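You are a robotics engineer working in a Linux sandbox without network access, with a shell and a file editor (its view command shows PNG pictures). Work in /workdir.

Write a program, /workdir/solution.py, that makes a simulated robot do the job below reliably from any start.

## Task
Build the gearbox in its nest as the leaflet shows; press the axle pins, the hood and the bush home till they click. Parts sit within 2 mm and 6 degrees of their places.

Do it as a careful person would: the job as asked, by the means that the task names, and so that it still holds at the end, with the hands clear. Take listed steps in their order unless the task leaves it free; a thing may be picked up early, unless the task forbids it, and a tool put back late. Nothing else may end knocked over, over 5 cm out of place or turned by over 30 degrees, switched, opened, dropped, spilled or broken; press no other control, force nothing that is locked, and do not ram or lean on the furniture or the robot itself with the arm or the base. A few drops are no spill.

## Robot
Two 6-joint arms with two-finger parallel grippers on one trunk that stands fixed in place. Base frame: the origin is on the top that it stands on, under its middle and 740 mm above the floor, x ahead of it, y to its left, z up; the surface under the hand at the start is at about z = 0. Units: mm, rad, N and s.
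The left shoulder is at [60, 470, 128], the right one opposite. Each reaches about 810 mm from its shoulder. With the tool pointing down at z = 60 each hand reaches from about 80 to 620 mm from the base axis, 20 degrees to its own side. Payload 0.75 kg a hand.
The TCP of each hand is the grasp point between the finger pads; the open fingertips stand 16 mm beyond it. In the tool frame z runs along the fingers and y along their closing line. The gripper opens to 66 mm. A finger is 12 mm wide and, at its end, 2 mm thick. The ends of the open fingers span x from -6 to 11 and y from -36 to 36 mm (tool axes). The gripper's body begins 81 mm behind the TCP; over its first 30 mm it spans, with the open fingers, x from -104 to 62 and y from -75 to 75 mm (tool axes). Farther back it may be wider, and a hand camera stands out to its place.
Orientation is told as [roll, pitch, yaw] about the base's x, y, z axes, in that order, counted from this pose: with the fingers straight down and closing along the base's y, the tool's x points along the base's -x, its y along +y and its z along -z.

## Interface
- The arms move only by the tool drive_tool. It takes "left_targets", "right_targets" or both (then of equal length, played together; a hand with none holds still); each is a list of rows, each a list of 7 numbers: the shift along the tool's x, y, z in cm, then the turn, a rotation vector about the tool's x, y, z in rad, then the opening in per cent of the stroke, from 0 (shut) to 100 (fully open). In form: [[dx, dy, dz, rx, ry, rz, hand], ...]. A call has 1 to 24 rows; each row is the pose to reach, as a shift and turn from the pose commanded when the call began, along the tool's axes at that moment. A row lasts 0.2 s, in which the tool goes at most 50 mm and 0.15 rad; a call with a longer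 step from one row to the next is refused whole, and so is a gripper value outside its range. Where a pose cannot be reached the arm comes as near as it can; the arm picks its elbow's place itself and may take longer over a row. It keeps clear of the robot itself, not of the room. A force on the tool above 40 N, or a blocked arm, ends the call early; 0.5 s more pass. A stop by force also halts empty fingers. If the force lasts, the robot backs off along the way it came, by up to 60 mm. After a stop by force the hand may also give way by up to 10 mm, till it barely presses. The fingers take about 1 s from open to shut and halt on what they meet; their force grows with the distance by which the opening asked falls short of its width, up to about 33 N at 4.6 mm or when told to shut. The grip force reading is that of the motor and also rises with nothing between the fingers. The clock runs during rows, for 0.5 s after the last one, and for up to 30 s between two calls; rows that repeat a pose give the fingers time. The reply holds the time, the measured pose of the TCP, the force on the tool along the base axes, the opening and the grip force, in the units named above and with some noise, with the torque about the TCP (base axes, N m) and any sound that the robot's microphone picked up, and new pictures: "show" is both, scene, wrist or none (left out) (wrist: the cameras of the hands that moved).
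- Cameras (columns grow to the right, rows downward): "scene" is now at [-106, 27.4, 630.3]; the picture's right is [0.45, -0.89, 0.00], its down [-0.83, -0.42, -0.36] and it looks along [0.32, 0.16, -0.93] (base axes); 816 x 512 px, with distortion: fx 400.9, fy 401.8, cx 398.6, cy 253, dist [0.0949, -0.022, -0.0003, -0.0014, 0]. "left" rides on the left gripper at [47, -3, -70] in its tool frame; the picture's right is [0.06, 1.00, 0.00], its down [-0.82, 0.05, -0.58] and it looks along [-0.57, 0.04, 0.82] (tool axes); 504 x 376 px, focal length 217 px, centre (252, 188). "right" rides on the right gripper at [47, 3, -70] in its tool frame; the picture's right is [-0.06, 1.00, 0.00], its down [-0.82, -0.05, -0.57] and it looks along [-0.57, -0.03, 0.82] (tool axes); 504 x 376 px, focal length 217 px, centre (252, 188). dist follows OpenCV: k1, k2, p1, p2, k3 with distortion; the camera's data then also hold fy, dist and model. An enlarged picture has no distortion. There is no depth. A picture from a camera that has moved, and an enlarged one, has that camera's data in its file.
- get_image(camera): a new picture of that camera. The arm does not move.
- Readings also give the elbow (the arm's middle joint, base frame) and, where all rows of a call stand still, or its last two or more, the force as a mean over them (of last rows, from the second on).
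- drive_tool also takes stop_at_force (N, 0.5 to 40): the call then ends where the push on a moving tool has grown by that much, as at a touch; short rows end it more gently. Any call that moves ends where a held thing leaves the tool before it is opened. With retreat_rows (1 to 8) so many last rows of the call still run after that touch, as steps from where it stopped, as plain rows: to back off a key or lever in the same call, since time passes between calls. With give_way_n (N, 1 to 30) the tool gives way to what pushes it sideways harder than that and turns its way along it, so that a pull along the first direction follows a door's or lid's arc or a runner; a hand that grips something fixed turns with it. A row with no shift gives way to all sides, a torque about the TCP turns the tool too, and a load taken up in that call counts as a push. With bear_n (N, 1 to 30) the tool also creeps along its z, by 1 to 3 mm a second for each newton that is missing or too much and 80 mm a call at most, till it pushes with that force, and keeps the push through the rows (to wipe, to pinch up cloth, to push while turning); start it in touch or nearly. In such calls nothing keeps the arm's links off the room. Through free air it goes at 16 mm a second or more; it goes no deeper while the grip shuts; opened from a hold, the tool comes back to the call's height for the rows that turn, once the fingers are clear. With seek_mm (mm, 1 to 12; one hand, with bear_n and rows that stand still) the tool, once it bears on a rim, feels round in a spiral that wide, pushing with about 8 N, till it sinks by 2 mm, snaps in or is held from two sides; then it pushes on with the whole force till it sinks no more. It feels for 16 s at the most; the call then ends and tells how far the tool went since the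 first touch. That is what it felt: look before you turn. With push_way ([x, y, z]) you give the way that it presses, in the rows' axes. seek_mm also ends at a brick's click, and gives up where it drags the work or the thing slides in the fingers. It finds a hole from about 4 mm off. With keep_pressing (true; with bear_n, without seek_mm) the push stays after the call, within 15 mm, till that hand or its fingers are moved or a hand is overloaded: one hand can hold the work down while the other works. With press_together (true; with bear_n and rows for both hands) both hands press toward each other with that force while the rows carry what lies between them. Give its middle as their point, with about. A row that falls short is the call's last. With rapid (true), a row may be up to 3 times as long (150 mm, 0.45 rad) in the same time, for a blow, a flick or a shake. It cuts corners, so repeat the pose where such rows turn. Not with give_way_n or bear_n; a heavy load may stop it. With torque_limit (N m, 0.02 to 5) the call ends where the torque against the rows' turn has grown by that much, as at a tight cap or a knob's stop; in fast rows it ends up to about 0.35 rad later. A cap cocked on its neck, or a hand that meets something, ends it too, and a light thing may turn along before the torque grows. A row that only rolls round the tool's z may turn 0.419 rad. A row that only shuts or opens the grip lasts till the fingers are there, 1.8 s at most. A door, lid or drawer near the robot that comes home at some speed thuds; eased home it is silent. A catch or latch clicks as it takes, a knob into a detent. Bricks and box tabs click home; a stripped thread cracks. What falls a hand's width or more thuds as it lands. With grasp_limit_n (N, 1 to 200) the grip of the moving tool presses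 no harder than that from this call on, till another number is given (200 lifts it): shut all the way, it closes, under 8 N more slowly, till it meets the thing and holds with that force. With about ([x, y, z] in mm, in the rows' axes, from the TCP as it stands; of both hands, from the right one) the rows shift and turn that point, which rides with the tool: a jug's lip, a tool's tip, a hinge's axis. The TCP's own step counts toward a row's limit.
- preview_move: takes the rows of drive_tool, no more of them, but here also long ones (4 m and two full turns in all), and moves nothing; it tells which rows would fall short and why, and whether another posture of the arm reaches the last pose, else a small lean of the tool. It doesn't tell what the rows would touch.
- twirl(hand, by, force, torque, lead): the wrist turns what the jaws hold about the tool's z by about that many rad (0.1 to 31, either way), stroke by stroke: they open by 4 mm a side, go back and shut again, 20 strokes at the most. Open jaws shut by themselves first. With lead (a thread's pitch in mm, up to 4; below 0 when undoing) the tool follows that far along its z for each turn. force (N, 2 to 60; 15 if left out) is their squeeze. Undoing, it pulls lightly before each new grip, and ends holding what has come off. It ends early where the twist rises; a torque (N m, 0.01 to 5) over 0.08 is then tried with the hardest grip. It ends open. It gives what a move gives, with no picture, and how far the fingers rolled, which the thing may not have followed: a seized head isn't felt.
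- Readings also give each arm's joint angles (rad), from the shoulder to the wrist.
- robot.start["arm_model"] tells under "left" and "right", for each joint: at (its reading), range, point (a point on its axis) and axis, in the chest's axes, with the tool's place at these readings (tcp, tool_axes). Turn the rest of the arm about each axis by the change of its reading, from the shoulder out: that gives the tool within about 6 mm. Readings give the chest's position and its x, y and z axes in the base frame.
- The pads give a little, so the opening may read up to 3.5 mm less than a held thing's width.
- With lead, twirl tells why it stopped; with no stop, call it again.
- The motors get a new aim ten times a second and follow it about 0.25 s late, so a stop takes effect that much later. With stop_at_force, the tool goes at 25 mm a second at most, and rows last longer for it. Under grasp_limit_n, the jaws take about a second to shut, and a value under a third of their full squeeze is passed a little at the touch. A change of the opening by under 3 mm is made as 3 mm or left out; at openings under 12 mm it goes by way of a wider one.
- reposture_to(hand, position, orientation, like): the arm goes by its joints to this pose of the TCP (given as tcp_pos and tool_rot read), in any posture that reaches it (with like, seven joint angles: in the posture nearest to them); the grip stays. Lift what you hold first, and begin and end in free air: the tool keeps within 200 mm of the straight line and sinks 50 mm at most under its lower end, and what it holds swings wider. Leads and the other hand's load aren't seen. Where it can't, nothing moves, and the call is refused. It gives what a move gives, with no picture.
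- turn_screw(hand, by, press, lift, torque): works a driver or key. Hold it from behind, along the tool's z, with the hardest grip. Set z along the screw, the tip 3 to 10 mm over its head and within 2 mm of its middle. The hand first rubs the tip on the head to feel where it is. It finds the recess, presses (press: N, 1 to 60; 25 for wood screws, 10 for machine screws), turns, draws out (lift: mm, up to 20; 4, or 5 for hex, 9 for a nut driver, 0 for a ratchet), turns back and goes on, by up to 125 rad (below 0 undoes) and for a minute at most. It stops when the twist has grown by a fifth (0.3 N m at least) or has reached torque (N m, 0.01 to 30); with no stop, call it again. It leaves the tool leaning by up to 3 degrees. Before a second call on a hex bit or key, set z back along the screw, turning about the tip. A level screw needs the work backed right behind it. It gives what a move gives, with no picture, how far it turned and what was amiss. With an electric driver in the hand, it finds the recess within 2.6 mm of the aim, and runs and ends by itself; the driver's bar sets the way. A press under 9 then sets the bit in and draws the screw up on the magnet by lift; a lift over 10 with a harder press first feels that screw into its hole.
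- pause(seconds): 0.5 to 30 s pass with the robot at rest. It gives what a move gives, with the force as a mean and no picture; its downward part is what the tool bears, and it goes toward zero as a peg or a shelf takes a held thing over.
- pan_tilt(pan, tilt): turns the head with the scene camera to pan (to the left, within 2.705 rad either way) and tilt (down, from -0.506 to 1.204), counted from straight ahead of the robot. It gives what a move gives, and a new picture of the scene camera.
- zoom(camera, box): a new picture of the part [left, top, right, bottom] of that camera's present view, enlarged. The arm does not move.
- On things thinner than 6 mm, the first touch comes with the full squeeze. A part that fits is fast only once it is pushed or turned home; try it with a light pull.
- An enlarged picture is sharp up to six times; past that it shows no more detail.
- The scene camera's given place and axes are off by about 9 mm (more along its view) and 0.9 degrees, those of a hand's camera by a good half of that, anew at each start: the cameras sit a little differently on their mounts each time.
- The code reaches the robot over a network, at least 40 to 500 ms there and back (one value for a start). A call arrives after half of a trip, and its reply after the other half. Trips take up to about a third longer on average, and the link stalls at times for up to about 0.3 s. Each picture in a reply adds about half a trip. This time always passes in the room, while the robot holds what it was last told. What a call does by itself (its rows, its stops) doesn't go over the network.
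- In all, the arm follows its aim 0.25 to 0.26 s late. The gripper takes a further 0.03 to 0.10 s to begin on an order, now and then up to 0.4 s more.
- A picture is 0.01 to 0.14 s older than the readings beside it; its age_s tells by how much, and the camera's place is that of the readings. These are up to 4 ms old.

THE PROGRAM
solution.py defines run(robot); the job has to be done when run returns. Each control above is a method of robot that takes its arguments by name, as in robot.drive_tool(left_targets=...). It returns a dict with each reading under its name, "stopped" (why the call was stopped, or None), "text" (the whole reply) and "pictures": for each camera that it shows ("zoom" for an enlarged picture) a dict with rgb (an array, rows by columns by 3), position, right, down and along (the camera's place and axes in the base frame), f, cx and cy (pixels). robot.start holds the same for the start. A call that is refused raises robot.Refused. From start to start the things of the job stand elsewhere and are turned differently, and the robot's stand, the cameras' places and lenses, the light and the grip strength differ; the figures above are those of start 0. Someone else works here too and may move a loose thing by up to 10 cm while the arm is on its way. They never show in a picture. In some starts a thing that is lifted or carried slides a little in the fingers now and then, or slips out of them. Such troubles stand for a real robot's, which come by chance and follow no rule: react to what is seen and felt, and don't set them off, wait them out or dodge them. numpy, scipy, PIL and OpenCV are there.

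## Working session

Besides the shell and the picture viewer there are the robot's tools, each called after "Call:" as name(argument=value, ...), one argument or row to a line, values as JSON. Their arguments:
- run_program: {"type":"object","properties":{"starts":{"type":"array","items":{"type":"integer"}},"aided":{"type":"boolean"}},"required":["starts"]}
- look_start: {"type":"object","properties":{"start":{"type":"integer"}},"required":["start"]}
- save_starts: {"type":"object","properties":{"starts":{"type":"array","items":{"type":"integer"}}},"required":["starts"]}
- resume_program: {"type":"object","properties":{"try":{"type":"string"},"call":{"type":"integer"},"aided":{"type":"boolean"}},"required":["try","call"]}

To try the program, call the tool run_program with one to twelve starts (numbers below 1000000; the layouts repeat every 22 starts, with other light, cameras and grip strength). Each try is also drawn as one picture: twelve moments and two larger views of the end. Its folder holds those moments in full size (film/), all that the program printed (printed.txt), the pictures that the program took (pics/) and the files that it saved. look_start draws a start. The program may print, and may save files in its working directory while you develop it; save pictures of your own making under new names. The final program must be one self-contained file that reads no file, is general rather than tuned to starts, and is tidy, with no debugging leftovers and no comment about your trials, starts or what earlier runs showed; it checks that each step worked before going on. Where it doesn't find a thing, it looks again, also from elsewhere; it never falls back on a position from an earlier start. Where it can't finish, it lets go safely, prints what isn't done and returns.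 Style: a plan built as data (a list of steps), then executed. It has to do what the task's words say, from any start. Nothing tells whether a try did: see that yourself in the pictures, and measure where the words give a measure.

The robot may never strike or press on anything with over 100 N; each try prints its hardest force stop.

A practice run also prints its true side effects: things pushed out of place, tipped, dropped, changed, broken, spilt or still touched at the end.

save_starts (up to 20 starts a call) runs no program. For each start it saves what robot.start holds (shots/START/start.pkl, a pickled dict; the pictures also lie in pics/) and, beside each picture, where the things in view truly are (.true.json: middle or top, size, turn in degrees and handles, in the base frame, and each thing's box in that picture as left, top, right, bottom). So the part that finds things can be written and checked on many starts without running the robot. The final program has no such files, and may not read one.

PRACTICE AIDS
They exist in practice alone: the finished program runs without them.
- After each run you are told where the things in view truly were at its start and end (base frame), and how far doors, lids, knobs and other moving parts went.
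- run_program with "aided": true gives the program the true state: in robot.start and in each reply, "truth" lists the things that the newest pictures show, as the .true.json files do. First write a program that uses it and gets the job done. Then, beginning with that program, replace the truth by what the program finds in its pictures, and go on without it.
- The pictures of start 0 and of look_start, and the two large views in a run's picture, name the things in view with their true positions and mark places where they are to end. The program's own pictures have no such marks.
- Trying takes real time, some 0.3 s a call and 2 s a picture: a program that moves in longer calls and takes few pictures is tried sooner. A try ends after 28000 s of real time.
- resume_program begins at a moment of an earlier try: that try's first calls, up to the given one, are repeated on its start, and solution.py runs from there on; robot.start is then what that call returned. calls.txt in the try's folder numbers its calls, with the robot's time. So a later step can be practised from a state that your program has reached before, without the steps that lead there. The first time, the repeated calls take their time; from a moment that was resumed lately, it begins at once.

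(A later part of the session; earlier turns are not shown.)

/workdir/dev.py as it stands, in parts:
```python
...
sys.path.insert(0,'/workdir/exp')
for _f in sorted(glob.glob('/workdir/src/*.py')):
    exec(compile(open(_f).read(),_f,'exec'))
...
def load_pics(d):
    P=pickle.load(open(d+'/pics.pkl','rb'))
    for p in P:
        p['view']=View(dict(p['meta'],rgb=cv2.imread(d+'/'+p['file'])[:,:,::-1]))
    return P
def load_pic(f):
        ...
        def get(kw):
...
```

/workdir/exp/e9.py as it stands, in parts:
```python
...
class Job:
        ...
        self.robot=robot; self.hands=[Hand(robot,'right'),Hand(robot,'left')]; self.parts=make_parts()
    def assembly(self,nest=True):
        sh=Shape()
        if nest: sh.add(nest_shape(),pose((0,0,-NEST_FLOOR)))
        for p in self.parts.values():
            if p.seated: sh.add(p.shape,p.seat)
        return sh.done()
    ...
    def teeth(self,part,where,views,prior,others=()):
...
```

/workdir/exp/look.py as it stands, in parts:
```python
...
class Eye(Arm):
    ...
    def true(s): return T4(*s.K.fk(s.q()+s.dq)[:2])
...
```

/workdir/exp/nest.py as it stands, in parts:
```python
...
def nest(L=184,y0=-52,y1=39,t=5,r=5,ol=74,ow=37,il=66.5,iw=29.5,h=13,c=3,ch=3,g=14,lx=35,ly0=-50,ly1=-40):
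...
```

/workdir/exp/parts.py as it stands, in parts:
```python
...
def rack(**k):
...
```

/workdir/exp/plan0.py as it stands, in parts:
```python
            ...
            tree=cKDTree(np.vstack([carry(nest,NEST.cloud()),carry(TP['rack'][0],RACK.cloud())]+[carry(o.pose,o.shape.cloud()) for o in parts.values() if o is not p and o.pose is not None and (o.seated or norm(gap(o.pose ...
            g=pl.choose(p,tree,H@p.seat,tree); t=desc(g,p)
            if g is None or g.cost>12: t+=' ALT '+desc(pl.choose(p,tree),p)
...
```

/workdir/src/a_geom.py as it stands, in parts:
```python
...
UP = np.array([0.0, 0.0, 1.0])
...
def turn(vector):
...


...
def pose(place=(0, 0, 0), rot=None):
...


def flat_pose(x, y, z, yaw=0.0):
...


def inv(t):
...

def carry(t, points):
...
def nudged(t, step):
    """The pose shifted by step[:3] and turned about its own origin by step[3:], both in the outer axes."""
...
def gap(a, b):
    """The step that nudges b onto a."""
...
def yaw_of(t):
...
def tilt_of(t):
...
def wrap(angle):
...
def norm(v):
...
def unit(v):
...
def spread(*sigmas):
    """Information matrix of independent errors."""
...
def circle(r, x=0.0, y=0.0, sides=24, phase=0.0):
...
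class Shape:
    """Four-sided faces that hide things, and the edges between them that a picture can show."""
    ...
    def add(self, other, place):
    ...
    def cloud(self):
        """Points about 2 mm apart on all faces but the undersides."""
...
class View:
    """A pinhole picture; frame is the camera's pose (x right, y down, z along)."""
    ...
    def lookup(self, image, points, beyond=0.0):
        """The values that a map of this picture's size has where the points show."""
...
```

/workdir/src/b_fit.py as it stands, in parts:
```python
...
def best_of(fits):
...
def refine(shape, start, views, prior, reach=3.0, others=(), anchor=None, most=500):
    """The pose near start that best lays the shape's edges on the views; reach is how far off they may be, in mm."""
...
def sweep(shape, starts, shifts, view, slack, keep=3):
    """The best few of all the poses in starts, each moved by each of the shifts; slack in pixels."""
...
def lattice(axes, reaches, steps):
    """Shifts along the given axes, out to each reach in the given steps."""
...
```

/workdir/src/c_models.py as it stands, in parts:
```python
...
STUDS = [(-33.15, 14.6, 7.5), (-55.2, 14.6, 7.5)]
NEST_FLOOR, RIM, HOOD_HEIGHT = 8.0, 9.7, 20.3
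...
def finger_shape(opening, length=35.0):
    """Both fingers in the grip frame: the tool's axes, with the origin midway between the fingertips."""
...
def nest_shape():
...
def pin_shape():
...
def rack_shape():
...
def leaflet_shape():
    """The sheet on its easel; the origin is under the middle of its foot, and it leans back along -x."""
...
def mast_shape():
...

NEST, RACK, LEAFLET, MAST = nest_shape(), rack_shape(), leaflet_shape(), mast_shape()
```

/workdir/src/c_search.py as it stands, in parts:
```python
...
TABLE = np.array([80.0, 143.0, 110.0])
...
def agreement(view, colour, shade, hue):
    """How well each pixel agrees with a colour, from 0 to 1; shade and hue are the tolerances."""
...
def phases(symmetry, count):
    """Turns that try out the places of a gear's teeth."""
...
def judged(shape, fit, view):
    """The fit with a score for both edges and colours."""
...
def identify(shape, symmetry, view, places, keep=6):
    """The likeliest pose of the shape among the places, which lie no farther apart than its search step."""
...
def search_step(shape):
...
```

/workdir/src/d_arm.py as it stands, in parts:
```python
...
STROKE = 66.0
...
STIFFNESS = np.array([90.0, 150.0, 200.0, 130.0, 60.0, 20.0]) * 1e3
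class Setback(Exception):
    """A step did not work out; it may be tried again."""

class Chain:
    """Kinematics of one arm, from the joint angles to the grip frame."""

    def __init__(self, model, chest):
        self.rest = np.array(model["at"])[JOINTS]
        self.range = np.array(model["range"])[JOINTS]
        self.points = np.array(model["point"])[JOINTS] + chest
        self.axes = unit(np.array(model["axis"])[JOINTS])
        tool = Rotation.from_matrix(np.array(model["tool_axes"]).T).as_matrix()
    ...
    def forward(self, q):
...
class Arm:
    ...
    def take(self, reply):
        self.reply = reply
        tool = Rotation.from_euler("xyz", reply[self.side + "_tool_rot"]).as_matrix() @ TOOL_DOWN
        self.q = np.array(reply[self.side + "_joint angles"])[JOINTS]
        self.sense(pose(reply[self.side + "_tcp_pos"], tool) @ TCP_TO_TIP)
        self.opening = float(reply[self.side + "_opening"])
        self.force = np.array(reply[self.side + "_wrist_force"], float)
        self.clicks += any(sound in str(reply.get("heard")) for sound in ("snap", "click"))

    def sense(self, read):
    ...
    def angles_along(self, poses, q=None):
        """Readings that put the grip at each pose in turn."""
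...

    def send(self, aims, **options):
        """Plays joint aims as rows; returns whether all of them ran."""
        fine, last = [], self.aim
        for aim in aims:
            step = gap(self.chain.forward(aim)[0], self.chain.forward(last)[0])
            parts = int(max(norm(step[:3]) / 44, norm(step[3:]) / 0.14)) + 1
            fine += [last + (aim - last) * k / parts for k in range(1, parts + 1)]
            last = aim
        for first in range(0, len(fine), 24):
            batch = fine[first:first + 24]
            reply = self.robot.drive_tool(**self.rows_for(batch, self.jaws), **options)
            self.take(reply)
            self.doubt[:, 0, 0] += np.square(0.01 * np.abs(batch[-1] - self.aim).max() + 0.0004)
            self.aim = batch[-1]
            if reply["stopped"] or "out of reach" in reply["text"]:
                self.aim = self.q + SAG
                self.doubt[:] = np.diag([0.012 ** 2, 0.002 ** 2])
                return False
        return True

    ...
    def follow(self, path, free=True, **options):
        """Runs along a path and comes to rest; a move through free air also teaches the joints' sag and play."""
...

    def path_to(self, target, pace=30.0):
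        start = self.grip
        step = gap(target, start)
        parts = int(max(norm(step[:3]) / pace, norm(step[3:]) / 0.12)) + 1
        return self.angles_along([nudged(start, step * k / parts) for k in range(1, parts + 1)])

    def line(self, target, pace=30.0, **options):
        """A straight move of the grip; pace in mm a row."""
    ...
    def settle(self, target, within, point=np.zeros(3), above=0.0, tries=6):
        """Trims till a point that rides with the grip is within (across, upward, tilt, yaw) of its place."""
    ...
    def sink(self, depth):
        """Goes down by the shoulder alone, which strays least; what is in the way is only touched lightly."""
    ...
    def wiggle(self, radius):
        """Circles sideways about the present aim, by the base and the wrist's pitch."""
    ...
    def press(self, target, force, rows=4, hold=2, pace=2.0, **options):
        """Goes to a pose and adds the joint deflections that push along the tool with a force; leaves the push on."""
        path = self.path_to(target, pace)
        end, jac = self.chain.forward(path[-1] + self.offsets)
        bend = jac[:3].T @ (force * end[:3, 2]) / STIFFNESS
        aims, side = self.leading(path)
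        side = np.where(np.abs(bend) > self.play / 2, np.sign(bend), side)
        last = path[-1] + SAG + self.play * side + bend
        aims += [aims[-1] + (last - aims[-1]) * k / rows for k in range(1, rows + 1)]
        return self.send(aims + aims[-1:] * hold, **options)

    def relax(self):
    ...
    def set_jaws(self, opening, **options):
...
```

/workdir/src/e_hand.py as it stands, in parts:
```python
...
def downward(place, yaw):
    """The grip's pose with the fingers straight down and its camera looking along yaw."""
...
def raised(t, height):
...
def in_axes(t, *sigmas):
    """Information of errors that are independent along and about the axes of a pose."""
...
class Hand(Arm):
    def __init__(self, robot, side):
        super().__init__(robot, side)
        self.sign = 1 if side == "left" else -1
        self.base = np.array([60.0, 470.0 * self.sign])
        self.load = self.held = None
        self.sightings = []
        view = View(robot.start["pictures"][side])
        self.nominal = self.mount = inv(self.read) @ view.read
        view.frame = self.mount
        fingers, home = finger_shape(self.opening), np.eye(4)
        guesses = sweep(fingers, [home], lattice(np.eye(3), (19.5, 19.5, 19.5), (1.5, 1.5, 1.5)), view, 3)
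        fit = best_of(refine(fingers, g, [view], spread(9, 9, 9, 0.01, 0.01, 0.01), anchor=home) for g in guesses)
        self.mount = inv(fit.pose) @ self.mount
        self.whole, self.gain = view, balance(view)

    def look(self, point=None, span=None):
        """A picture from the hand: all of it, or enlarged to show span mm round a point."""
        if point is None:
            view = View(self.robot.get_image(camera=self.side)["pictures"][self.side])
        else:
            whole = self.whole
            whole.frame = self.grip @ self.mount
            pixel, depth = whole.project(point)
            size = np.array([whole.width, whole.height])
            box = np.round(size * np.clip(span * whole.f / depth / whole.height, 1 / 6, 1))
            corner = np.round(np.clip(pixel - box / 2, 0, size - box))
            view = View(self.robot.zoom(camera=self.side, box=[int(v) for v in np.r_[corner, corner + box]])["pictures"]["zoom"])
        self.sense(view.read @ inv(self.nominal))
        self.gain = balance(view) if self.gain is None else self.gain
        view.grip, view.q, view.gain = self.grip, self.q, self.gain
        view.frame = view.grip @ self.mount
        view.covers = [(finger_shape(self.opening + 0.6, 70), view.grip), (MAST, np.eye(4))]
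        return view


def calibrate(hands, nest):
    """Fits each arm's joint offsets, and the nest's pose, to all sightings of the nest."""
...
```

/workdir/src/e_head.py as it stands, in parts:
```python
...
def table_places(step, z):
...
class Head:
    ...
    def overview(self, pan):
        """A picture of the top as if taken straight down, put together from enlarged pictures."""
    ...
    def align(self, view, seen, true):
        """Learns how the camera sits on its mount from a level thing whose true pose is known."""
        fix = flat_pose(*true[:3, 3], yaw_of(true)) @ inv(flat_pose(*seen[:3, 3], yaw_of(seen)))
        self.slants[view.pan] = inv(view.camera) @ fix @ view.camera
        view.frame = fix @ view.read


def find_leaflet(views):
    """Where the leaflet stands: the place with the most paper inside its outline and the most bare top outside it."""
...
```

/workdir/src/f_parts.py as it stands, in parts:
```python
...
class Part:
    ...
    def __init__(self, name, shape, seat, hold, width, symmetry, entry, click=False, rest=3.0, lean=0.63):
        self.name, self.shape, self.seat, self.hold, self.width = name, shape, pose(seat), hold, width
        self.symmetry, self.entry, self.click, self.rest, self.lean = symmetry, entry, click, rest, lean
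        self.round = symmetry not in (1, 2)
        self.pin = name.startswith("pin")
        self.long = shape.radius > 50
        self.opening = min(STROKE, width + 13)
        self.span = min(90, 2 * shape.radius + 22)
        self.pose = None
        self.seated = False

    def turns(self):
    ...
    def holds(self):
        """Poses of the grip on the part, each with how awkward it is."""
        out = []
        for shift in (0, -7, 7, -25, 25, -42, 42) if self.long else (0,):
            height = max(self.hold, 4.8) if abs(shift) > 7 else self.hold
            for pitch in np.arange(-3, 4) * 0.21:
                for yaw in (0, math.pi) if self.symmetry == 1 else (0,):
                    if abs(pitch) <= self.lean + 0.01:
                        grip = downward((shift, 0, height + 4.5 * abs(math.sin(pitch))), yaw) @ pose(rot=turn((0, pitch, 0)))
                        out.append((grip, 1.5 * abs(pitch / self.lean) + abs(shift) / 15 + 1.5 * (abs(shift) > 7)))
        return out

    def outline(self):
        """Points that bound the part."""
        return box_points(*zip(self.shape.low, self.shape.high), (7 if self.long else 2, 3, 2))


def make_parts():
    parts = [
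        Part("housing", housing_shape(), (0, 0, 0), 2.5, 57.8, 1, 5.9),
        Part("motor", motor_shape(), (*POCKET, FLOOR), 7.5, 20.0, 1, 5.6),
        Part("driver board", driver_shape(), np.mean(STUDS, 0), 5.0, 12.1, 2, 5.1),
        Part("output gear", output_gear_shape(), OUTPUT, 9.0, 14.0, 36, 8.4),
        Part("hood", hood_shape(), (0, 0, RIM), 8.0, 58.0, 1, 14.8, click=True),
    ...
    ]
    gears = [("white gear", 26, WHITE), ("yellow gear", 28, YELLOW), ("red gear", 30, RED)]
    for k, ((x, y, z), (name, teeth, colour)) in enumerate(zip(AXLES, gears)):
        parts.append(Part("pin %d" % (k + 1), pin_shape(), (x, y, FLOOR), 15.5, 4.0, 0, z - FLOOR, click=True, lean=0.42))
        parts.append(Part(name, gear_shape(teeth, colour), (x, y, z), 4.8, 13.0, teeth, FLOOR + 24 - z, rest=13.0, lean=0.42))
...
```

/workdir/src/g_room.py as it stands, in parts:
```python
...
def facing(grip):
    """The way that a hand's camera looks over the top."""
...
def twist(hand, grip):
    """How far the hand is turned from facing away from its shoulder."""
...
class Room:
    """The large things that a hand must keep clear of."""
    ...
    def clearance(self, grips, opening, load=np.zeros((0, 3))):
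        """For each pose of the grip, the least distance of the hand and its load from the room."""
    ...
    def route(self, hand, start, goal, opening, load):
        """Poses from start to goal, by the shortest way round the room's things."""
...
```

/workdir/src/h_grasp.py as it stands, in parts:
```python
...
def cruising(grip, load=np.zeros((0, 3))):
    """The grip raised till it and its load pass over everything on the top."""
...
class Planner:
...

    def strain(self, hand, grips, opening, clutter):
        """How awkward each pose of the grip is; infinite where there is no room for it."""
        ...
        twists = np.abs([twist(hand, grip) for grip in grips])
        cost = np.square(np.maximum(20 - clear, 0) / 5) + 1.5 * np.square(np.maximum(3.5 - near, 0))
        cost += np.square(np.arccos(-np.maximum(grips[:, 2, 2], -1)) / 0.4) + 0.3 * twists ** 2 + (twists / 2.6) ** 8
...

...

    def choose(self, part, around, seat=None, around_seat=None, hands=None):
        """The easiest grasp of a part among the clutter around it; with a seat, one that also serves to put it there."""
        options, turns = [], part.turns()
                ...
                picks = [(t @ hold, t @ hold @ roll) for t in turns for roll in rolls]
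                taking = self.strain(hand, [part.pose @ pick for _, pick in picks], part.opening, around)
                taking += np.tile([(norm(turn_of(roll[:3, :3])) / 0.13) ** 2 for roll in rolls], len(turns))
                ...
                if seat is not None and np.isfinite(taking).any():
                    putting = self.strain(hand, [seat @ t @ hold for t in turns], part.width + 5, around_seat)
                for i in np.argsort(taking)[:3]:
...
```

```bash
cd /workdir && python3 - <<'E'
s=open('src/c_search.py').read()
s+='''

def spot(shape, starts, view, reach, prior, keep=4):
    """Fits of the shape to a near view, from the best of the starts, each moved about by up to reach mm."""
    scale = view.f / norm(starts[0][:3, 3] - view.frame[:3, 3])
    slack = min(5.0, max(2.0, reach * scale / 8))
    shifts = lattice(np.eye(3)[:2], (reach, reach), (0.6 * slack / scale,) * 2)
    return [refine(shape, start, [view], prior, max(2, 2 * slack / scale)) for start in sweep(shape, starts, shifts, view, slack, keep)]


def levelled(t):
    return flat_pose(*t[:3, 3], yaw_of(t))


def spot_loose(shape, symmetry, guess, view, reach):
    """Fits of a loose thing near a rough pose, whether it lies level or leans on something; the best first."""
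    yaws = np.arange(-2, 3) * 2.0 / shape.radius if symmetry in (1, 2) else phases(symmetry, 3)
    middle, lean = carry(guess, shape.middle), min(0.33, 9 / shape.radius)
    level = [flat_pose(*middle[:2], z + shape.middle[2], yaw_of(guess)) for z in (1, 7, 13)]
    leaning = [pose(middle, guess[:3, :3])] + [nudged(level[1], np.r_[0, 0, 0, x, y, 0]) for x, y in circle(lean, sides=6)]
    fits = []
    for group in (level, leaning):
        starts = [t @ pose(-shape.middle) @ flat_pose(0, 0, 0, yaw) for t in group for yaw in yaws]
        fits += [judged(shape, fit, view) for fit in spot(shape, starts, view, reach, spread(20, 20, 6, 0.1, 0.1, 0.2))]
    return sorted(fits, key=lambda fit: -fit.score)


def refine_round(shape, symmetry, start, views, prior, reach=1.5, others=()):
    """As refine, but also tries out the places of a gear's teeth."""
    return best_of(refine(shape, start @ flat_pose(0, 0, 0, yaw), views, prior, reach, others) for yaw in phases(symmetry, 4))
'''
open('src/c_search.py','w').write(s)

s=open('src/e_head.py').read()
s=s.replace("fix = flat_pose(*true[:3, 3], yaw_of(true)) @ inv(flat_pose(*seen[:3, 3], yaw_of(seen)))","fix = levelled(true) @ inv(levelled(seen))")
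open('src/e_head.py','w').write(s)

s=open('src/d_arm.py').read()
s=s.replace('''        self.clicks += any(sound in str(reply.get("heard")) for sound in ("snap", "click"))
''','''        self.hear(reply)

    def hear(self, reply):
        self.clicks += any(sound in str(reply.get("heard")) for sound in ("snap", "click"))
''')
s=s.replace('''    def path_to(self, target, pace=30.0):
        start = self.grip
        step = gap(target, start)
        parts = int(max(norm(step[:3]) / pace, norm(step[3:]) / 0.12)) + 1
        return self.angles_along([nudged(start, step * k / parts) for k in range(1, parts + 1)])
''','''    def path_to(self, target, pace=30.0):
        return self.angles_along(steps(self.grip, target, pace))
''')
s=s.replace('''class Chain:''','''def steps(start, goal, pace):
    """Poses along a straight line, at most pace mm apart."""
    step = gap(goal, start)
    count = int(max(norm(step[:3]) / pace, norm(step[3:]) / 0.12)) + 1
    return [nudged(start, step * k / count) for k in range(1, count + 1)]


class Chain:''')
s=s.replace('''        """Goes to a pose and adds the joint deflections that push along the tool with a force; leaves the push on."""''','''        """Goes to a pose and adds the joint deflections that push down with a force; leaves the push on."""''')
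s=s.replace('''        end, jac = self.chain.forward(path[-1] + self.offsets)
        bend = jac[:3].T @ (force * end[:3, 2]) / STIFFNESS
''','''        bend = -force * self.chain.forward(path[-1] + self.offsets)[1][2] / STIFFNESS
''')
open('src/d_arm.py','w').write(s)

s=open('src/e_hand.py').read()
s=s.replace('''        self.load = self.held = None
''','''        self.home = downward((300, 300 * self.sign, 200), -0.6 * self.sign)
        self.load = self.held = None
''')
s=s.replace('''    def look(self, point=None, span=None):
        """A picture from the hand: all of it, or enlarged to show span mm round a point."""
        if point is None:
            view = View(self.robot.get_image(camera=self.side)["pictures"][self.side])
''','''    def send(self, aims, **options):
        done = super().send(aims, **options)
        if self.load is not None and not self.load.fills(self.opening):
            part, where = self.load, self.grip @ self.held
            self.load, part.pose, part.fell = None, None, where[:3, 3]
            raise Setback("the %s slipped out of the fingers" % part.name)
        return done

    def burden(self):
        """Points that bound what the hand holds, in the grip frame."""
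        return np.zeros((0, 3)) if self.load is None else carry(self.held, self.load.outline())

    def look(self, point=None, span=None):
        """A picture from the hand: all of it, or enlarged to show span mm round a point."""
        if point is None:
            reply = self.robot.get_image(camera=self.side)
''')
s=s.replace('''            view = View(self.robot.zoom(camera=self.side, box=[int(v) for v in np.r_[corner, corner + box]])["pictures"]["zoom"])
''','''            reply = self.robot.zoom(camera=self.side, box=[int(v) for v in np.r_[corner, corner + box]])
        view = View(reply["pictures"][self.side if point is None else "zoom"])
        self.hear(reply)
''')
open('src/e_hand.py','w').write(s)

s=open('src/f_parts.py').read()
s=s.replace('''        self.pose = None
        self.seated = False
''','''        self.pose = self.fell = None
        self.seated = False

    def fills(self, opening):
        """Whether shut jaws that read this opening have the part between them."""
        return max(self.width - 4.5, 1.2) < opening < self.width + 1.5
''')
s=s.replace("for yaw in (0, math.pi) if self.symmetry == 1 else (0,):","for yaw in (0,) if self.round else (0, math.pi / self.symmetry):")
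s=s.replace('''np.mean(STUDS, 0), 5.0, 12.1''','''np.mean(STUDS, 0), 6.0, 12.1''')
s=s.replace('''    def outline(self):''','''    def top(self):
        """The part as fingertips that press on its top meet it."""
        top = copy.copy(self)
        top.hold, top.lean = self.shape.high[2], 0.42
        top.opening = 0.0 if self.pin else min(self.width - 6.5, 40)
        return top

    def outline(self):''')
open('src/f_parts.py','w').write(s)

s=open('src/h_grasp.py').read()
s=s.replace("def strain(self, hand, grips, opening, clutter):","def strain(self, hand, grips, opening, clutter, care=1.5):")
s=s.replace("+ 1.5 * np.square(np.maximum(3.5 - near, 0))","+ care * np.square(np.maximum(3.5 - near, 0))")
s=s.replace("def choose(self, part, around, seat=None, around_seat=None, hands=None):","def choose(self, part, clutter, seat=None, hands=None):")
s=s.replace("part.opening, around)","part.opening, clutter)").replace("part.width + 5, around_seat)","part.width + 5, clutter, 1.5 if part.round else 0.2)")
s=s.replace("among the clutter around it;","among the clutter;")
open('src/h_grasp.py','w').write(s)
E
cat > src/i_job.py <<'E'


# ---------------------------------------------------------------- knowing where things are

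PANS = [(0.55, -0.55), (1.15, -1.15), (0.0, 1.75, -1.75)]
SURVEY = [(0, 0, 95, 0, 0), (10, 30, 62, 0, 0), (40, 20, 65, 0.9, 0), (0, 0, 75, -1.1, 0), (0, -20, 62, 0.2, -0.4)]
SLOTS = (-35, 0, 35)
SURE, LIKELY = 0.33, 0.22


class Bench:
    """The hands and what is known of the things around them."""

    def __init__(self, robot):
        self.hands = [Hand(robot, "left"), Hand(robot, "right")]
        self.head, self.room, self.parts = Head(robot), Room(), make_parts()
        self.planner = Planner(robot, self.hands, self.room)
        self.nest = self.housing = self.rack = self.bare = None
        self.slots = list(SLOTS)
        self.views = []

    def travel(self, hand, goal):
        """Up, over and down to a pose, with the other hand out of the way."""
        if goal is not hand.home:
            self.park([other for other in self.hands if other is not hand])
        load = hand.burden()
        start, above = cruising(hand.grip, load), cruising(goal, load)
        way = steps(hand.grip, start, 14) + self.room.route(hand, start, above, hand.opening, load) + steps(above, goal, 14)
        self.views = []
        if not hand.follow(hand.angles_along(way)):
            raise Setback("the %s hand was stopped on its way" % hand.side)

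    def park(self, hands=None):
        for hand in self.hands if hands is None else hands:
            if norm(gap(hand.grip, hand.home)[:3]) > 40:
                self.travel(hand, hand.home)

    def search(self, shape, symmetry, rest, name):
        """A thing's pose as the head sees it; the head turns further till it is sure."""
        self.park()
        places, fits = table_places(search_step(shape), rest), []
        for pans in PANS:
            self.views += [self.head.overview(pan) for pan in pans if pan not in [view.pan for view in self.views]]
            fits += [identify(shape, symmetry, view, places) for view in self.views if view.pan in pans]
            note("  search", name, np.array([f.score for f in fits]), best_of(fits).pose[:3, 3], np.degrees(yaw_of(best_of(fits).pose)), np.degrees(tilt_of(best_of(fits).pose)))  #dev
            if best_of(fits).score > SURE:
                break
        if best_of(fits).score < LIKELY:
            raise Setback("the %s is nowhere to be seen" % name)
        return best_of(fits).pose

    def survey(self):
        """Finds the nest, and by it learns how the joints and the head's camera err."""
        guess = self.nest = levelled(self.search(NEST, 1, 0.0, "nest")) @ np.eye(4)
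        guess[2, 3], views = 0.0, self.views[:2]
        seen = [best_of(spot(NEST, [guess], view, 20, spread(20, 20, 10, 0.02, 0.02, 0.1))) for view in views]
        for view, fit in zip(views, seen):
            self.head.align(view, fit.pose, guess)
        self.room.leaflet = find_leaflet(views).pose
        for hand in self.hands:
            hand.sightings = []
            for x, y, z, yaw, pitch in SURVEY:
                grip = downward(guess[:3, 3] + [x, y * hand.sign, z], -hand.sign * (math.pi / 2 + yaw)) @ pose(rot=turn((0, pitch, 0)))
                while self.room.clearance([grip], hand.opening)[0] < 25 and grip[0, 3] < 300:
                    grip[0, 3] += 5
                self.travel(hand, grip)
                self.sight_nest(hand, guess)
            if len(hand.sightings) < 3:
                raise Setback("the %s hand's camera does not find the nest" % hand.side)
        for view, fit in zip(views, seen):
            self.head.align(view, fit.pose, self.nest)
        note("  nest", self.nest[:3, 3], np.degrees(yaw_of(self.nest)), [np.round(h.offsets * 1e3) for h in self.hands])  #dev
        note("  res", np.abs([gap(h.chain.forward(q + h.offsets)[0] @ s, self.nest) * DEG for h in self.hands for q, s in h.sightings]).max(0))  #dev
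        self.room.leaflet = find_leaflet(views).pose
        self.head.covers.append((LEAFLET, self.room.leaflet))
        self.housing, self.bare = raised(self.nest, NEST_FLOOR), bare_places(views)
        self.park()
        self.views = views

    def sight_nest(self, hand, guess):
        views, first = [hand.look()], not hand.sightings
        heights, yaws, reach, tilt = ((-12, 0, 12), np.arange(-2, 3) * 0.04, 35, 0.08) if first else ((0,), (0,), 15, 0.04)
        starts = [self.nest @ flat_pose(0, 0, z, yaw) for z in heights for yaw in yaws]
        prior = spread(20, 20, 8, tilt, tilt, 0.1)
        fit = best_of(spot(NEST, starts, views[0], reach, prior))
        if fit.score > 0.3:
            views.append(hand.look(carry(fit.pose, NEST.middle), 110))
            fit = refine(NEST, fit.pose, views, prior, 1.5)
            hand.sightings.append((views[-1].q, inv(views[-1].grip) @ fit.pose))
            note("  nest", fit.score, fit.count, gap(fit.pose, self.nest) * DEG, "pic", views[-1].n); mark("nest", views, [("nest", fit.pose)])  #dev
            self.nest = calibrate(self.hands, guess)

    def find(self, part):
        if not part.pin:
            part.pose = self.search(part.shape, part.symmetry, part.rest, part.name)
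        elif not self.slots:
            raise Setback("no pin is left in the rack")
        else:
            self.rack = self.search(RACK, 2, 5.0, "rack of pins") if self.rack is None else self.rack
            part.pose = self.rack @ pose((self.slots[0], 0, 0))

    def find_parts(self):
        for part in self.parts.values():
            if part.pose is None and not part.pin:
                self.find(part)

    def clutter(self, part):
        """Points on the known things other than the part."""
        things = [(NEST, self.nest)] + [(other.shape, other.pose) for other in self.parts.values() if other.name != part.name]
        things += [(self.racked(), self.rack)] * (not part.pin)
        return cKDTree(np.vstack([carry(where, shape.cloud()) for shape, where in things if where is not None]))

    def racked(self):
        shape = Shape().add(RACK, np.eye(4))
        for x in self.slots:
            shape.add(PIN, pose((x, 0, 0)))
        return shape.done()

    def assembly(self, nest):
        """What is built so far, in the housing's frame."""
        shape = Shape().add(NEST, pose(-NEST_FLOOR * UP)) if nest else Shape()
        for part in self.parts.values():
            if part.seated:
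                shape.add(part.shape, part.seat)
        return shape.done()

    def sight_assembly(self, views, others=()):
        """The housing's pose as a hand's camera now has it."""
        fit = refine(self.assembly(True), self.housing, views, spread(1, 1, 0.4, 0.004, 0.004, 0.01), 2.5, others)
        if self.parts["housing"].seated and not any(shape.radius > 50 for shape, _ in others):
            others = [*others, (NEST, raised(fit.pose, -NEST_FLOOR))]
            fit = refine(self.assembly(False), fit.pose, views, spread(0.4, 0.4, 0.15, 0.002, 0.002, 0.006), 1, others)
        note("  asm", fit.score, fit.count, gap(fit.pose, self.housing) * DEG)  #dev
        return fit.pose if fit.score > 0.25 else self.housing

    def sight_part(self, hand, part):
        """Finds a loose part, and any close beside it, from above."""
        view = hand.look()
        if part.pin:
            return self.sight_pin(hand, part, view)
        fits = spot_loose(part.shape, part.symmetry, part.pose, view, 20)[:3]
        views = [view, hand.look(carry(fits[0].pose, part.shape.middle), part.span)] if fits else []
        prior = spread(5, 5, 4, 0.08, 0.08, 0.2)
        fit = best_of(refine_round(part.shape, part.symmetry, fit.pose, views, prior, 2) for fit in fits)
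        if fits and tilt_of(fit.pose) < 0.05:
            fit = refine(part.shape, fit.pose, views, spread(5, 5, 4, 0.012, 0.012, 0.2), 1.5, anchor=levelled(fit.pose))
        note("  sight", part.name, np.array([f.score for f in fits]), fit.score, judged(part.shape, fit, view).score, fit.pose[:3, 3], np.degrees(tilt_of(fit.pose)), gap(fit.pose, part.pose) * DEG, "pic", view.n); mark("sight", views, [(part.name, fit.pose)])  #dev
        if judged(part.shape, fit, view).score < LIKELY:
            part.pose = None
            raise Setback("the %s is not where it was" % part.name)
        part.pose = fit.pose
        for other in self.parts.values():
            if other is not part and not other.seated and not other.pin and other.pose is not None:
                if norm(gap(other.pose, part.pose)[:2]) < other.shape.radius + part.shape.radius + 20:
                    fit = best_of(spot_loose(other.shape, other.symmetry, other.pose, view, 12))
                    other.pose = fit.pose if fit.score > 0.45 and fit.count > 50 else other.pose

    def sight_pin(self, hand, part, view):
        starts = [self.rack @ flat_pose(0, 0, z, yaw) for z in (-5, 0, 5) for yaw in np.arange(-2, 3) * 0.05]
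        prior = spread(20, 20, 5, 0.02, 0.02, 0.2)
        fit = best_of(judged(RACK, fit, view) for fit in spot(RACK, [levelled(start) for start in starts], view, 20, prior))
        if fit.score < SURE:
            self.rack = part.pose = None
            raise Setback("the rack of pins is not where it was")
        views = [view, hand.look(carry(fit.pose, (self.slots[0], 0, 10)), 70)]
        self.rack = refine(self.racked(), fit.pose, views, prior, 1.5).pose
        pin = refine(PIN, self.rack @ pose((self.slots[0], 0, 0)), views[1:], spread(0.2, 0.2, 0.3, 0.03, 0.03, 1e-4), 1.5, [(RACK, self.rack)])
        note("  sight rack", fit.score, "pin", pin.score, self.rack[:3, 3], gap(pin.pose, part.pose) * DEG, "pic", view.n); mark("rack", views, [("rack", self.rack), ("pin 1", pin.pose)])  #dev
        part.pose = self.rack @ pose((self.slots[0], 0, 0))
        if pin.score < 0.3:
            self.slots.append(self.slots.pop(0))
            part.pose = None
            raise Setback("no pin stands in that hole of the rack")

    def sight_again(self, hand, part):
        """Corrects a loose part's pose from close by."""
        shape, where = (self.racked(), self.rack) if part.pin else (part.shape, part.pose)
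        views = [hand.look(), hand.look(carry(part.pose, part.shape.middle), 50 if part.pin else part.span)]
        fit = refine(shape, where, views, spread(3, 3, 1.2, 0.015, 0.015, 0.05), 3)
        note("  again", fit.score, gap(fit.pose, where) * DEG, "pic", views[-1].n); mark("again", views, [("rack" if part.pin else part.name, fit.pose)])  #dev
        if fit.score < 0.3:
            raise Setback("the %s has moved" % part.name)
        part.pose = fit.pose @ inv(where) @ part.pose

    def sight_load(self, hand, first=False):
        """Finds how the part sits in the fingers; returns the pictures."""
        part = hand.load
        views = [hand.look(), hand.look(carry(hand.grip @ hand.held, part.shape.middle * [1, 1, 0]), max(45, part.span - 7))]
        grip = views[-1].grip
        roll = 0.1 if part.symmetry > 2 else 0.015 if part.symmetry else 1e-4
        prior, start = in_axes(grip, 1.5, 0.4, 0.8, 0.015, 0.06, roll), grip @ hand.held
        fit = refine_round(part.shape, part.symmetry * first, start, views, prior)
        lean = min(0.2, 5 / part.shape.radius)
        slid = [grip @ pose(rot=turn((0, pitch, 0))) @ hand.held @ flat_pose(0, 0, 0, yaw) for pitch in np.linspace(-lean, lean, 5) for yaw in phases(part.symmetry, 3)]
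        scale = views[-1].f / norm(grip[:3, 3] - views[-1].frame[:3, 3])
        for start in sweep(part.shape, slid, lattice(grip[:3, [0, 2]].T, (7, 7), (0.4, 0.4)), views[-1], max(2, 0.5 * scale)):
            other = refine(part.shape, start, views, prior, 1.5)
            fit = other if other.score > fit.score + 0.06 else fit
        note("  held", fit.score, fit.count, gap(inv(grip) @ fit.pose, hand.held) * DEG, "pic", views[-1].n); mark("held", views, [(part.name, fit.pose)])  #dev
        hand.held = inv(grip) @ fit.pose
        return views

    def sight_seat(self, hand, part):
        """How high over its seat a part stands, or None where it is not on its way into it."""
        seat = self.housing @ part.seat
        views = [hand.look(), hand.look(carry(seat, part.shape.middle), part.span)]
        housing = self.sight_assembly(views, [(part.shape, seat)])
        slack = 0.6 if part.long else 0.25
        prior = spread(slack, slack, 2, 0.015, 0.015, 0.1 if part.symmetry > 2 else 0.02)
        others, seat = [(self.assembly(True), housing)], housing @ part.seat
        fit = best_of(refine_round(part.shape, part.symmetry, raised(seat, z), views, prior, 1.5, others) for z in np.arange(0, min(part.entry, 7), 1.5))
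        miss = gap(fit.pose, seat)
        note("  seat", fit.score, fit.count, miss * DEG, "pic", views[-1].n); mark("seat", views, [(part.name, fit.pose), ("assembly", housing)])  #dev
        if fit.score < 0.3 or norm(miss[:2]) > 2:
            return None
        if part.name == "housing":
            self.housing = self.housing @ flat_pose(*np.clip(carry(inv(housing), fit.pose[:3, 3])[:2], -0.5, 0.5), 0, np.clip(miss[5], -0.007, 0.007))
        part.seat = part.seat @ flat_pose(0, 0, 0, miss[5] * (part.symmetry > 2))
        return miss[2] + norm(miss[3:5]) * part.shape.radius * 0.3


def bare_places(views):
    """Places on the top ahead of the robot, each with its distance from anything that is not the bare top."""
    places = lattice(np.eye(3)[:2], (200, 380), (4, 4)) + [220, 0, 0]
    bare = np.min([view.lookup(cv2.blur(agreement(view, TABLE, 0.8, 0.15), (5, 5)), places) for view in views], 0) > 0.35
    ahead = places[bare & (places[:, 0] > 150) & (places[:, 0] < 340) & (np.abs(places[:, 1]) < 280)][::3]
    return ahead, cKDTree(places[~bare]).query(ahead)[0]


# ---------------------------------------------------------------- handling the parts

FORCES = (6, 12, 18, 25, 31)


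class Job(Bench):
    def take(self, part, seat):
        """Picks a part up so that it can be put at a pose; returns the grasp."""
        grasp = self.plan(part, seat)
        hand = grasp.hand
        hand.jaws = part.opening
        self.travel(hand, cruising(part.pose @ grasp.pick))
        self.sight_part(hand, part)
        grasp = self.plan(part, seat, [hand])
        over = min(part.shape.high[2] - part.hold, 10) + 4
        self.travel(hand, part.pose @ raised(grasp.pick, over))
        self.sight_again(hand, part)
        hand.settle(part.pose @ raised(grasp.pick, over - 1), (1.5, 2.5, 0.03, 0.03))
        hand.line(part.pose @ raised(grasp.pick, 1), pace=5)
        hand.settle(part.pose @ grasp.pick, (1.0, 0.9, 0.03, 0.03), tries=4)
        miss = gap(inv(part.pose) @ hand.grip, grasp.pick)
        hand.set_jaws(0)
        note("  shut", hand.opening, miss * DEG)  #dev
        if not part.fills(hand.opening):
            hand.set_jaws(part.opening)
            raise Setback("the fingers missed the %s" % part.name)
        closing = grasp.hold[:3, 1]
        hand.held = inv(nudged(grasp.hold, np.r_[miss[:3] - closing * (closing @ miss[:3]), closing * (closing @ miss[3:])]))
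        hand.load = part
        if part.pin:
            self.slots.pop(0)
        hand.line(nudged(hand.grip, np.r_[12 * part.pose[:3, 2], 0, 0, 0]), pace=4)
        return grasp

    def plan(self, part, seat, hands=None):
        grasp = self.planner.choose(part, self.clutter(part), seat, hands)
        if grasp is None:
            raise Setback("no hand can take the %s as it lies" % part.name)
        note("  plan", grasp.hand.side, grasp.cost, "pitch", np.degrees(np.arcsin(np.clip(norm(grasp.hold[:2, 2]), 0, 1))), "shift", grasp.hold[:2, 3], "twist", np.degrees([twist(grasp.hand, part.pose @ grasp.pick), twist(grasp.hand, grasp.seat)]))  #dev
        return grasp

    def release(self, hand):
        part, where = hand.load, hand.grip @ hand.held
        hand.relax()
        hand.load, part.pose = None, where
        hand.set_jaws(min(STROKE, part.width + (8 if part.click or part.long else 4)))
        hand.line(raised(hand.grip, min(part.shape.high[2] - part.hold, 12) + 4), pace=6)
        hand.line(raised(hand.grip, 22))

    def free_place(self, part):
        """A pose on the bare top from which the part is easily brought to its seat."""
        places, room = self.bare
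        room = np.minimum(room, self.clutter(part).query(places)[0])
        cost = np.linalg.norm(places[:, :2] - (210, 0.6 * part.pose[1, 3]), axis=1) + 20 * np.maximum(part.shape.radius + 30 - room, 0)
        return [flat_pose(*places[np.argmin(cost)], yaw_of(self.housing) + side * math.pi / 2) for side in (1, -1)]

    def set_aside(self, part):
        """Puts a part down on the bare top."""
        clutter = self.clutter(part)
        options = [(self.planner.choose(part, clutter, place), place) for place in self.free_place(part)]
        place = min(options, key=lambda option: np.inf if option[0] is None else option[0].cost)[1]
        grasp = self.take(part, place)
        self.put_down(grasp.hand, grasp.seat @ inv(grasp.hold))

    def put_down(self, hand, place):
        self.travel(hand, raised(place, 14) @ inv(hand.held))
        self.sight_load(hand, True)
        hand.settle(raised(place, 5) @ inv(hand.held), (4, 2.5, 0.03, 0.1))
        hand.sink((hand.grip @ hand.held)[2, 3] + 3)
        self.release(hand)

    def clear_nest(self):
        """Takes away what lies in the nest, or where the hands will work beside it."""
        for part in self.parts.values():
            if part.pose is not None and not part.seated:
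                points = np.abs(carry(inv(self.housing) @ part.pose, part.shape.cloud()))
                if ((points[:, 0] < 78) & (points[:, 1] < 44)).any():
                    note("ASIDE", part.name)  #dev
                    self.set_aside(part)

    def fit(self, name):
        """Brings a part to its seat and sees that it is home."""
        part = self.parts[name]
        if part.pose is None:
            self.find(part)
        clutter, seat = self.clutter(part), self.housing @ part.seat
        direct, free = (self.planner.choose(part, clutter, goal) for goal in (seat, None))
        if free is not None and not part.pin and (direct is None or direct.cost > free.cost + 30):
            note("ASIDE", part.name)  #dev
            self.set_aside(part)
        grasp = self.take(part, seat)
        hand = grasp.hand
        clicks = hand.clicks
        self.insert(hand, part, facing(grasp.seat))
        self.release(hand)
        for attempt in range(3):
            height = self.sight_seat(hand, part)
            if height is None:
                break
            clicked = sum(hand.clicks for hand in self.hands) > clicks
            if height < (1.2 if hand.clicks > clicks or not part.click else 0.5):
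                part.pose, part.seated = self.housing @ part.seat, True
                return
            hand = self.press_on(part, height)
            clicks = min(clicks, hand.clicks)
        raise Setback("the %s is not home" % name)

    def insert(self, hand, part, yaw):
        """Lowers the held part into its seat, and presses it if it is to click."""
        housing = self.housing

        def goal(height, yaw=None):
            if part.symmetry != 1:
                angle = wrap((facing(hand.grip) if yaw is None else yaw) - facing(housing @ part.seat @ inv(hand.held)))
                part.seat = part.seat @ flat_pose(0, 0, 0, angle if part.round else math.pi * round(angle / math.pi))
            return raised(housing @ part.seat, height) @ inv(hand.held)

        def left():
            return gap(hand.grip @ hand.held, housing @ part.seat)

        def entered():
            return left()[2] < part.entry - (0.4 if norm(left()[:2]) < 1 else 1.5)

        above = goal(part.entry + 9, yaw)
        above[:2, 3] += unit(above[:2, 3]) * max(0, 9 - self.room.clearance([above], hand.opening, hand.burden())[0])
        self.travel(hand, above)
        self.sight_load(hand, True)
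        for attempt in range(4):
            hand.settle(goal(part.entry), (1.0, 1.6, 0.03, 0.03), hand.held[:3, 3], 3.5)
            views = self.sight_load(hand)
            housing = self.sight_assembly(views, [(part.shape, hand.grip @ hand.held)])
            hand.settle(goal(part.entry), (0.65, 1.6, 0.03, 0.03 if part.round else 0.012), hand.held[:3, 3], 3.5)
            hand.sink(left()[2] - part.entry + min(part.entry + 1, 4.5))
            note("  sunk", left() * DEG, "entry", part.entry, hand.force)  #dev
            for radius in (1.0, 2.0):
                if not entered():
                    hand.wiggle(radius)
                    note("  wiggled", left() * DEG, hand.force)  #dev
            if entered():
                break
            hand.sink(-8)
        else:
            raise Setback("the %s does not enter its seat" % part.name)
        clicks = hand.clicks
        hand.press(goal(0), 1)
        note("  down", left() * DEG, hand.force)  #dev
        for radius in (1.0, 2.0):
            if left()[2] > (5.5 if part.click else 1.0) and hand.clicks == clicks:
                hand.wiggle(radius)
                note("  wiggled", left() * DEG, hand.force)  #dev
        for force in FORCES[:4] if part.click else ():
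            if hand.clicks > clicks or left()[2] < -2 or norm(left()[:2]) > 3.5:
                break
            hand.press(hand.grip, force)
            note("  press", force, left() * DEG, hand.force)  #dev

    def press_on(self, part, height):
        """Pushes a part home with the fingertips on its top; returns the hand that did."""
        top = part.top()
        top.pose = raised(self.housing @ part.seat, height)
        grasp = self.planner.choose(top, self.clutter(part))
        if grasp is None:
            raise Setback("no hand can press on the %s" % part.name)
        hand, clicks = grasp.hand, grasp.hand.clicks
        hand.jaws = top.opening
        self.travel(hand, raised(top.pose @ grasp.pick, 10))
        views = [hand.look(), hand.look(carry(top.pose, part.shape.middle), part.span)]
        grip = raised(self.sight_assembly(views, [(part.shape, top.pose)]) @ part.seat, height) @ grasp.pick
        hand.settle(grip, (0.6, 1.6, 0.04, 0.1), above=4)
        hand.sink(gap(hand.grip, grip)[2] + 2)
        for force in FORCES if part.click else FORCES[:1]:
            if hand.clicks > clicks or gap(hand.grip, grip)[2] < -height - 4:
                break
            hand.press(hand.grip, force)
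            note("  top press", force, gap(hand.grip, grip) * DEG, hand.force)  #dev
        hand.relax()
        hand.line(raised(hand.grip, 25), pace=10)
        return hand

    def recover(self):
        """Leaves the hands empty and above the work."""
        for hand in self.hands:
            if hand.load is not None:
                part = hand.load
                part.pose = hand.grip @ hand.held
                hand.sink(-8)
                self.put_down(hand, min(self.free_place(part), key=lambda place: abs(twist(hand, place @ inv(hand.held)))))
            hand.line(cruising(hand.grip), pace=12)


# ---------------------------------------------------------------- the plan

PLAN = [
    ("find the nest", Job.survey),
    ("find the parts", Job.find_parts),
    ("clear the nest", Job.clear_nest),
    ("set the housing into the nest", Job.fit, "housing"),
    ("press the first axle pin home", Job.fit, "pin 1"),
    ("press the second axle pin home", Job.fit, "pin 2"),
    ("press the third axle pin home", Job.fit, "pin 3"),
    ("lay the motor into its pocket", Job.fit, "motor"),
    ("set the driver board on its studs", Job.fit, "driver board"),
    ("put the white gear on its pin", Job.fit, "white gear"),
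    ("put the yellow gear on its pin", Job.fit, "yellow gear"),
    ("put the red gear on its pin", Job.fit, "red gear"),
    ("put the output gear on its shaft", Job.fit, "output gear"),
    ("press the hood home", Job.fit, "hood"),
    ("press the bush home", Job.fit, "bush"),
    ("take the hands away", Job.park),
]
ATTEMPTS = 5


def carry_out(job, action, arguments):
    """Tries a step till it has worked; returns whether it has."""
    for _ in range(ATTEMPTS):
        try:
            job.recover()
            action(job, *arguments)
            return True
        except Setback as setback:
            note("SETBACK", setback)  #dev
            print("Setback:", setback)
    return False


def run(robot):
    job = Job(robot)
    for number, (title, action, *arguments) in enumerate(PLAN):
        note("==", title, "call", robot.n, "clock", max(hand.reply["clock"] for hand in job.hands))  #dev
        if not carry_out(job, action, arguments):
            carry_out(job, Job.park, ())
            print("Not done:", "; ".join(step[0] for step in PLAN[number:-1]))
            return
    print("The gearbox is built.")
E
python3 - <<'E'
s=open('/workdir/src/c_models.py').read()
s=s.replace("NEST, RACK, LEAFLET, MAST = nest_shape(), rack_shape(), leaflet_shape(), mast_shape()","NEST, RACK, PIN, LEAFLET, MAST = nest_shape(), rack_shape(), pin_shape(), leaflet_shape(), mast_shape()")
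open('/workdir/src/c_models.py','w').write(s)
s=open('/workdir/src/f_parts.py').read()
s=s.replace("pin_shape(), (x, y","PIN, (x, y")
open('/workdir/src/f_parts.py','w').write(s)
s=open('/workdir/src/i_job.py').read()
s=s.replace("guess = self.nest = levelled(self.search(NEST, 1, 0.0, \"nest\")) @ np.eye(4)","guess = self.nest = levelled(self.search(NEST, 1, 0.0, \"nest\"))")
s=s.replace("""        hand = grasp.hand
        clicks = hand.clicks
        self.insert""","""        hand, clicks = grasp.hand, self.clicks()
        self.insert""")
s=s.replace("""            clicked = sum(hand.clicks for hand in self.hands) > clicks
            if height < (1.2 if hand.clicks > clicks or not part.click else 0.5):""","""            if height < (1.2 if self.clicks() > clicks or not part.click else 0.5):""")
s=s.replace("""            clicks = min(clicks, hand.clicks)
""","")
s=s.replace("""    def plan(self, part, seat, hands=None):""","""    def clicks(self):
        return sum(hand.clicks for hand in self.hands)

    def plan(self, part, seat, hands=None):""")
open('/workdir/src/i_job.py','w').write(s)
E
cat > exp/devlog.py <<'E'


import pickle, time, json, traceback
LOG=[];PICS=[];FITS=[]
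def strip(r):
    return {k:v for k,v in r.items() if k not in('pictures','truth','arm_model')}
_out=open('out.txt','w')
def say(*a):
    print(*[np.round(x,2) if isinstance(x,(np.ndarray,float)) else x for x in a],file=_out,flush=True)
note=say
np.set_printoptions(suppress=True,linewidth=200)
DEG=np.array([1,1,1,57.3,57.3,57.3])
_view_init=View.__init__
def _vi(s,picture):
    _view_init(s,picture); s.n=len(PICS)
    PICS.append(dict(file=f'p{s.n:03d}.jpg',meta={a:b for a,b in picture.items() if a!='rgb'},log=len(LOG)))
View.__init__=_vi
def note_view(v):
    cv2.imwrite(PICS[v.n]['file'],v.rgb[:,:,::-1],[cv2.IMWRITE_JPEG_QUALITY,97,cv2.IMWRITE_JPEG_SAMPLING_FACTOR,cv2.IMWRITE_JPEG_SAMPLING_FACTOR_444])
    PICS[v.n].update(frame=v.frame,gain=v.gain,grip=getattr(v,'grip',None),q=getattr(v,'q',None),pan=getattr(v,'pan',None))
_look=Hand.look
def _lk(s,*a):
    v=_look(s,*a); note_view(v); PICS[v.n].update(opening=s.opening,side=s.side); return v
Hand.look=_lk
class Spy:
    def __init__(s,robot): s.robot=robot; s.start=robot.start; s.Refused=robot.Refused; s.n=0
    def __getattr__(s,name):
        f=getattr(s.robot,name)
        def call(**k):
            r=f(**k); s.n+=1; LOG.append(dict(call=name,args=k,r=strip(r)))
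            if r.get('stopped') or r.get('heard') or 'out of reach' in r['text']: say('   !',s.n,name,str(r.get('stopped'))[:110],r.get('heard'),[l[:150] for l in r['text'].split('\n') if 'out of reach' in l])
            return r
        return call
def mark(tag,views,items):
    FITS.append(dict(tag=tag,views=[(v.n,v.frame.copy()) for v in views],items=[(n,T.copy()) for n,T in items]))
def save():
    pickle.dump(LOG,open('log.pkl','wb')); pickle.dump(PICS,open('pics.pkl','wb')); pickle.dump(FITS,open('fits.pkl','wb'))
_run=run
def run(robot):
    spy=Spy(robot)
    try: _run(spy)
    except BaseException: say(traceback.format_exc()); raise
    finally: say('== end call',spy.n,'cpu',time.process_time()); save()
E
sed -i 's/^for _f in sorted/note=mark=note_view=lambda *a:None\nDEG=__import__("numpy").array([1,1,1,57.3,57.3,57.3])\nfor _f in sorted/' dev.py
python3 - <<'E'
s=open('/workdir/dev.py').read()
s=s.replace("""        p['view']=View(dict(p['meta'],rgb=cv2.imread(d+'/'+p['file'])[:,:,::-1]))
    return P""","""        if os.path.exists(d+'/'+p['file']): p['view']=View(dict(p['meta'],rgb=cv2.imread(d+'/'+p['file'])[:,:,::-1]))
    return P
def pic(d,n):
    p=pickle.load(open(d+'/pics.pkl','rb'))[n]; v=View(dict(p['meta'],rgb=cv2.imread(d+'/'+p['file'])[:,:,::-1])); v.frame=p['frame']; v.gain=p['gain']; v.grip=p['grip']; v.pan=p['pan']
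    if p['grip'] is not None: v.covers=[(finger_shape(p['opening']+0.6,70),v.grip),(MAST,np.eye(4))]
    return v""")
open('/workdir/dev.py','w').write(s)
E
sed -i 's/pl.choose(p,tree,H@p.seat,tree)/pl.choose(p,tree,H@p.seat)/' exp/plan0.py
./build exp/devlog.py && ./r exp/plan0.py 0 2 6 8 12; df -h /workdir | tail -1; du -sh runs
```

```text
0 2 housin r c8.1 p-12 s-42 r0 tw88/3 | motor r c6.0 p0 s0 r0 tw-158/4 | hood l c5.4 p0 s-42 r0 tw-34/-2
2 2 motor r c8.0 p24 s0 r0 tw-14/3 | driver r c7.1 p-24 s0 r0 tw46/91 | bush l c8.5 p-24 s0 r0 tw-24/-3
6 2 housin r c5.4 p0 s7 r0 tw-127/2 | motor r c24.2 p24 s0 r17 tw-56/3 ALT r c16.7 p36 s0 r10 tw-58 | driver r c7.6 p-24 s0 r0 tw84/91
8 2 housin r c10.7 p-24 s-42 r0 tw115/9 | driver l c5.6 p-12 s0 r10 tw19/-6 | hood NONE ALT l c0.0 p0 s0 r0 tw5
12 3 motor r c6.2 p0 s0 r0 tw164/10 | driver r c16.1 p0 s0 r10 tw71/7 ALT r c14.6 p-36 s0 r0 tw71 | output l c14.7 p0 s0 r0 tw32/5 ALT l c14.4 p24 s0 r0 tw62
/dev/vda        252G  2.6G   79G   4% /
923M	runs
```

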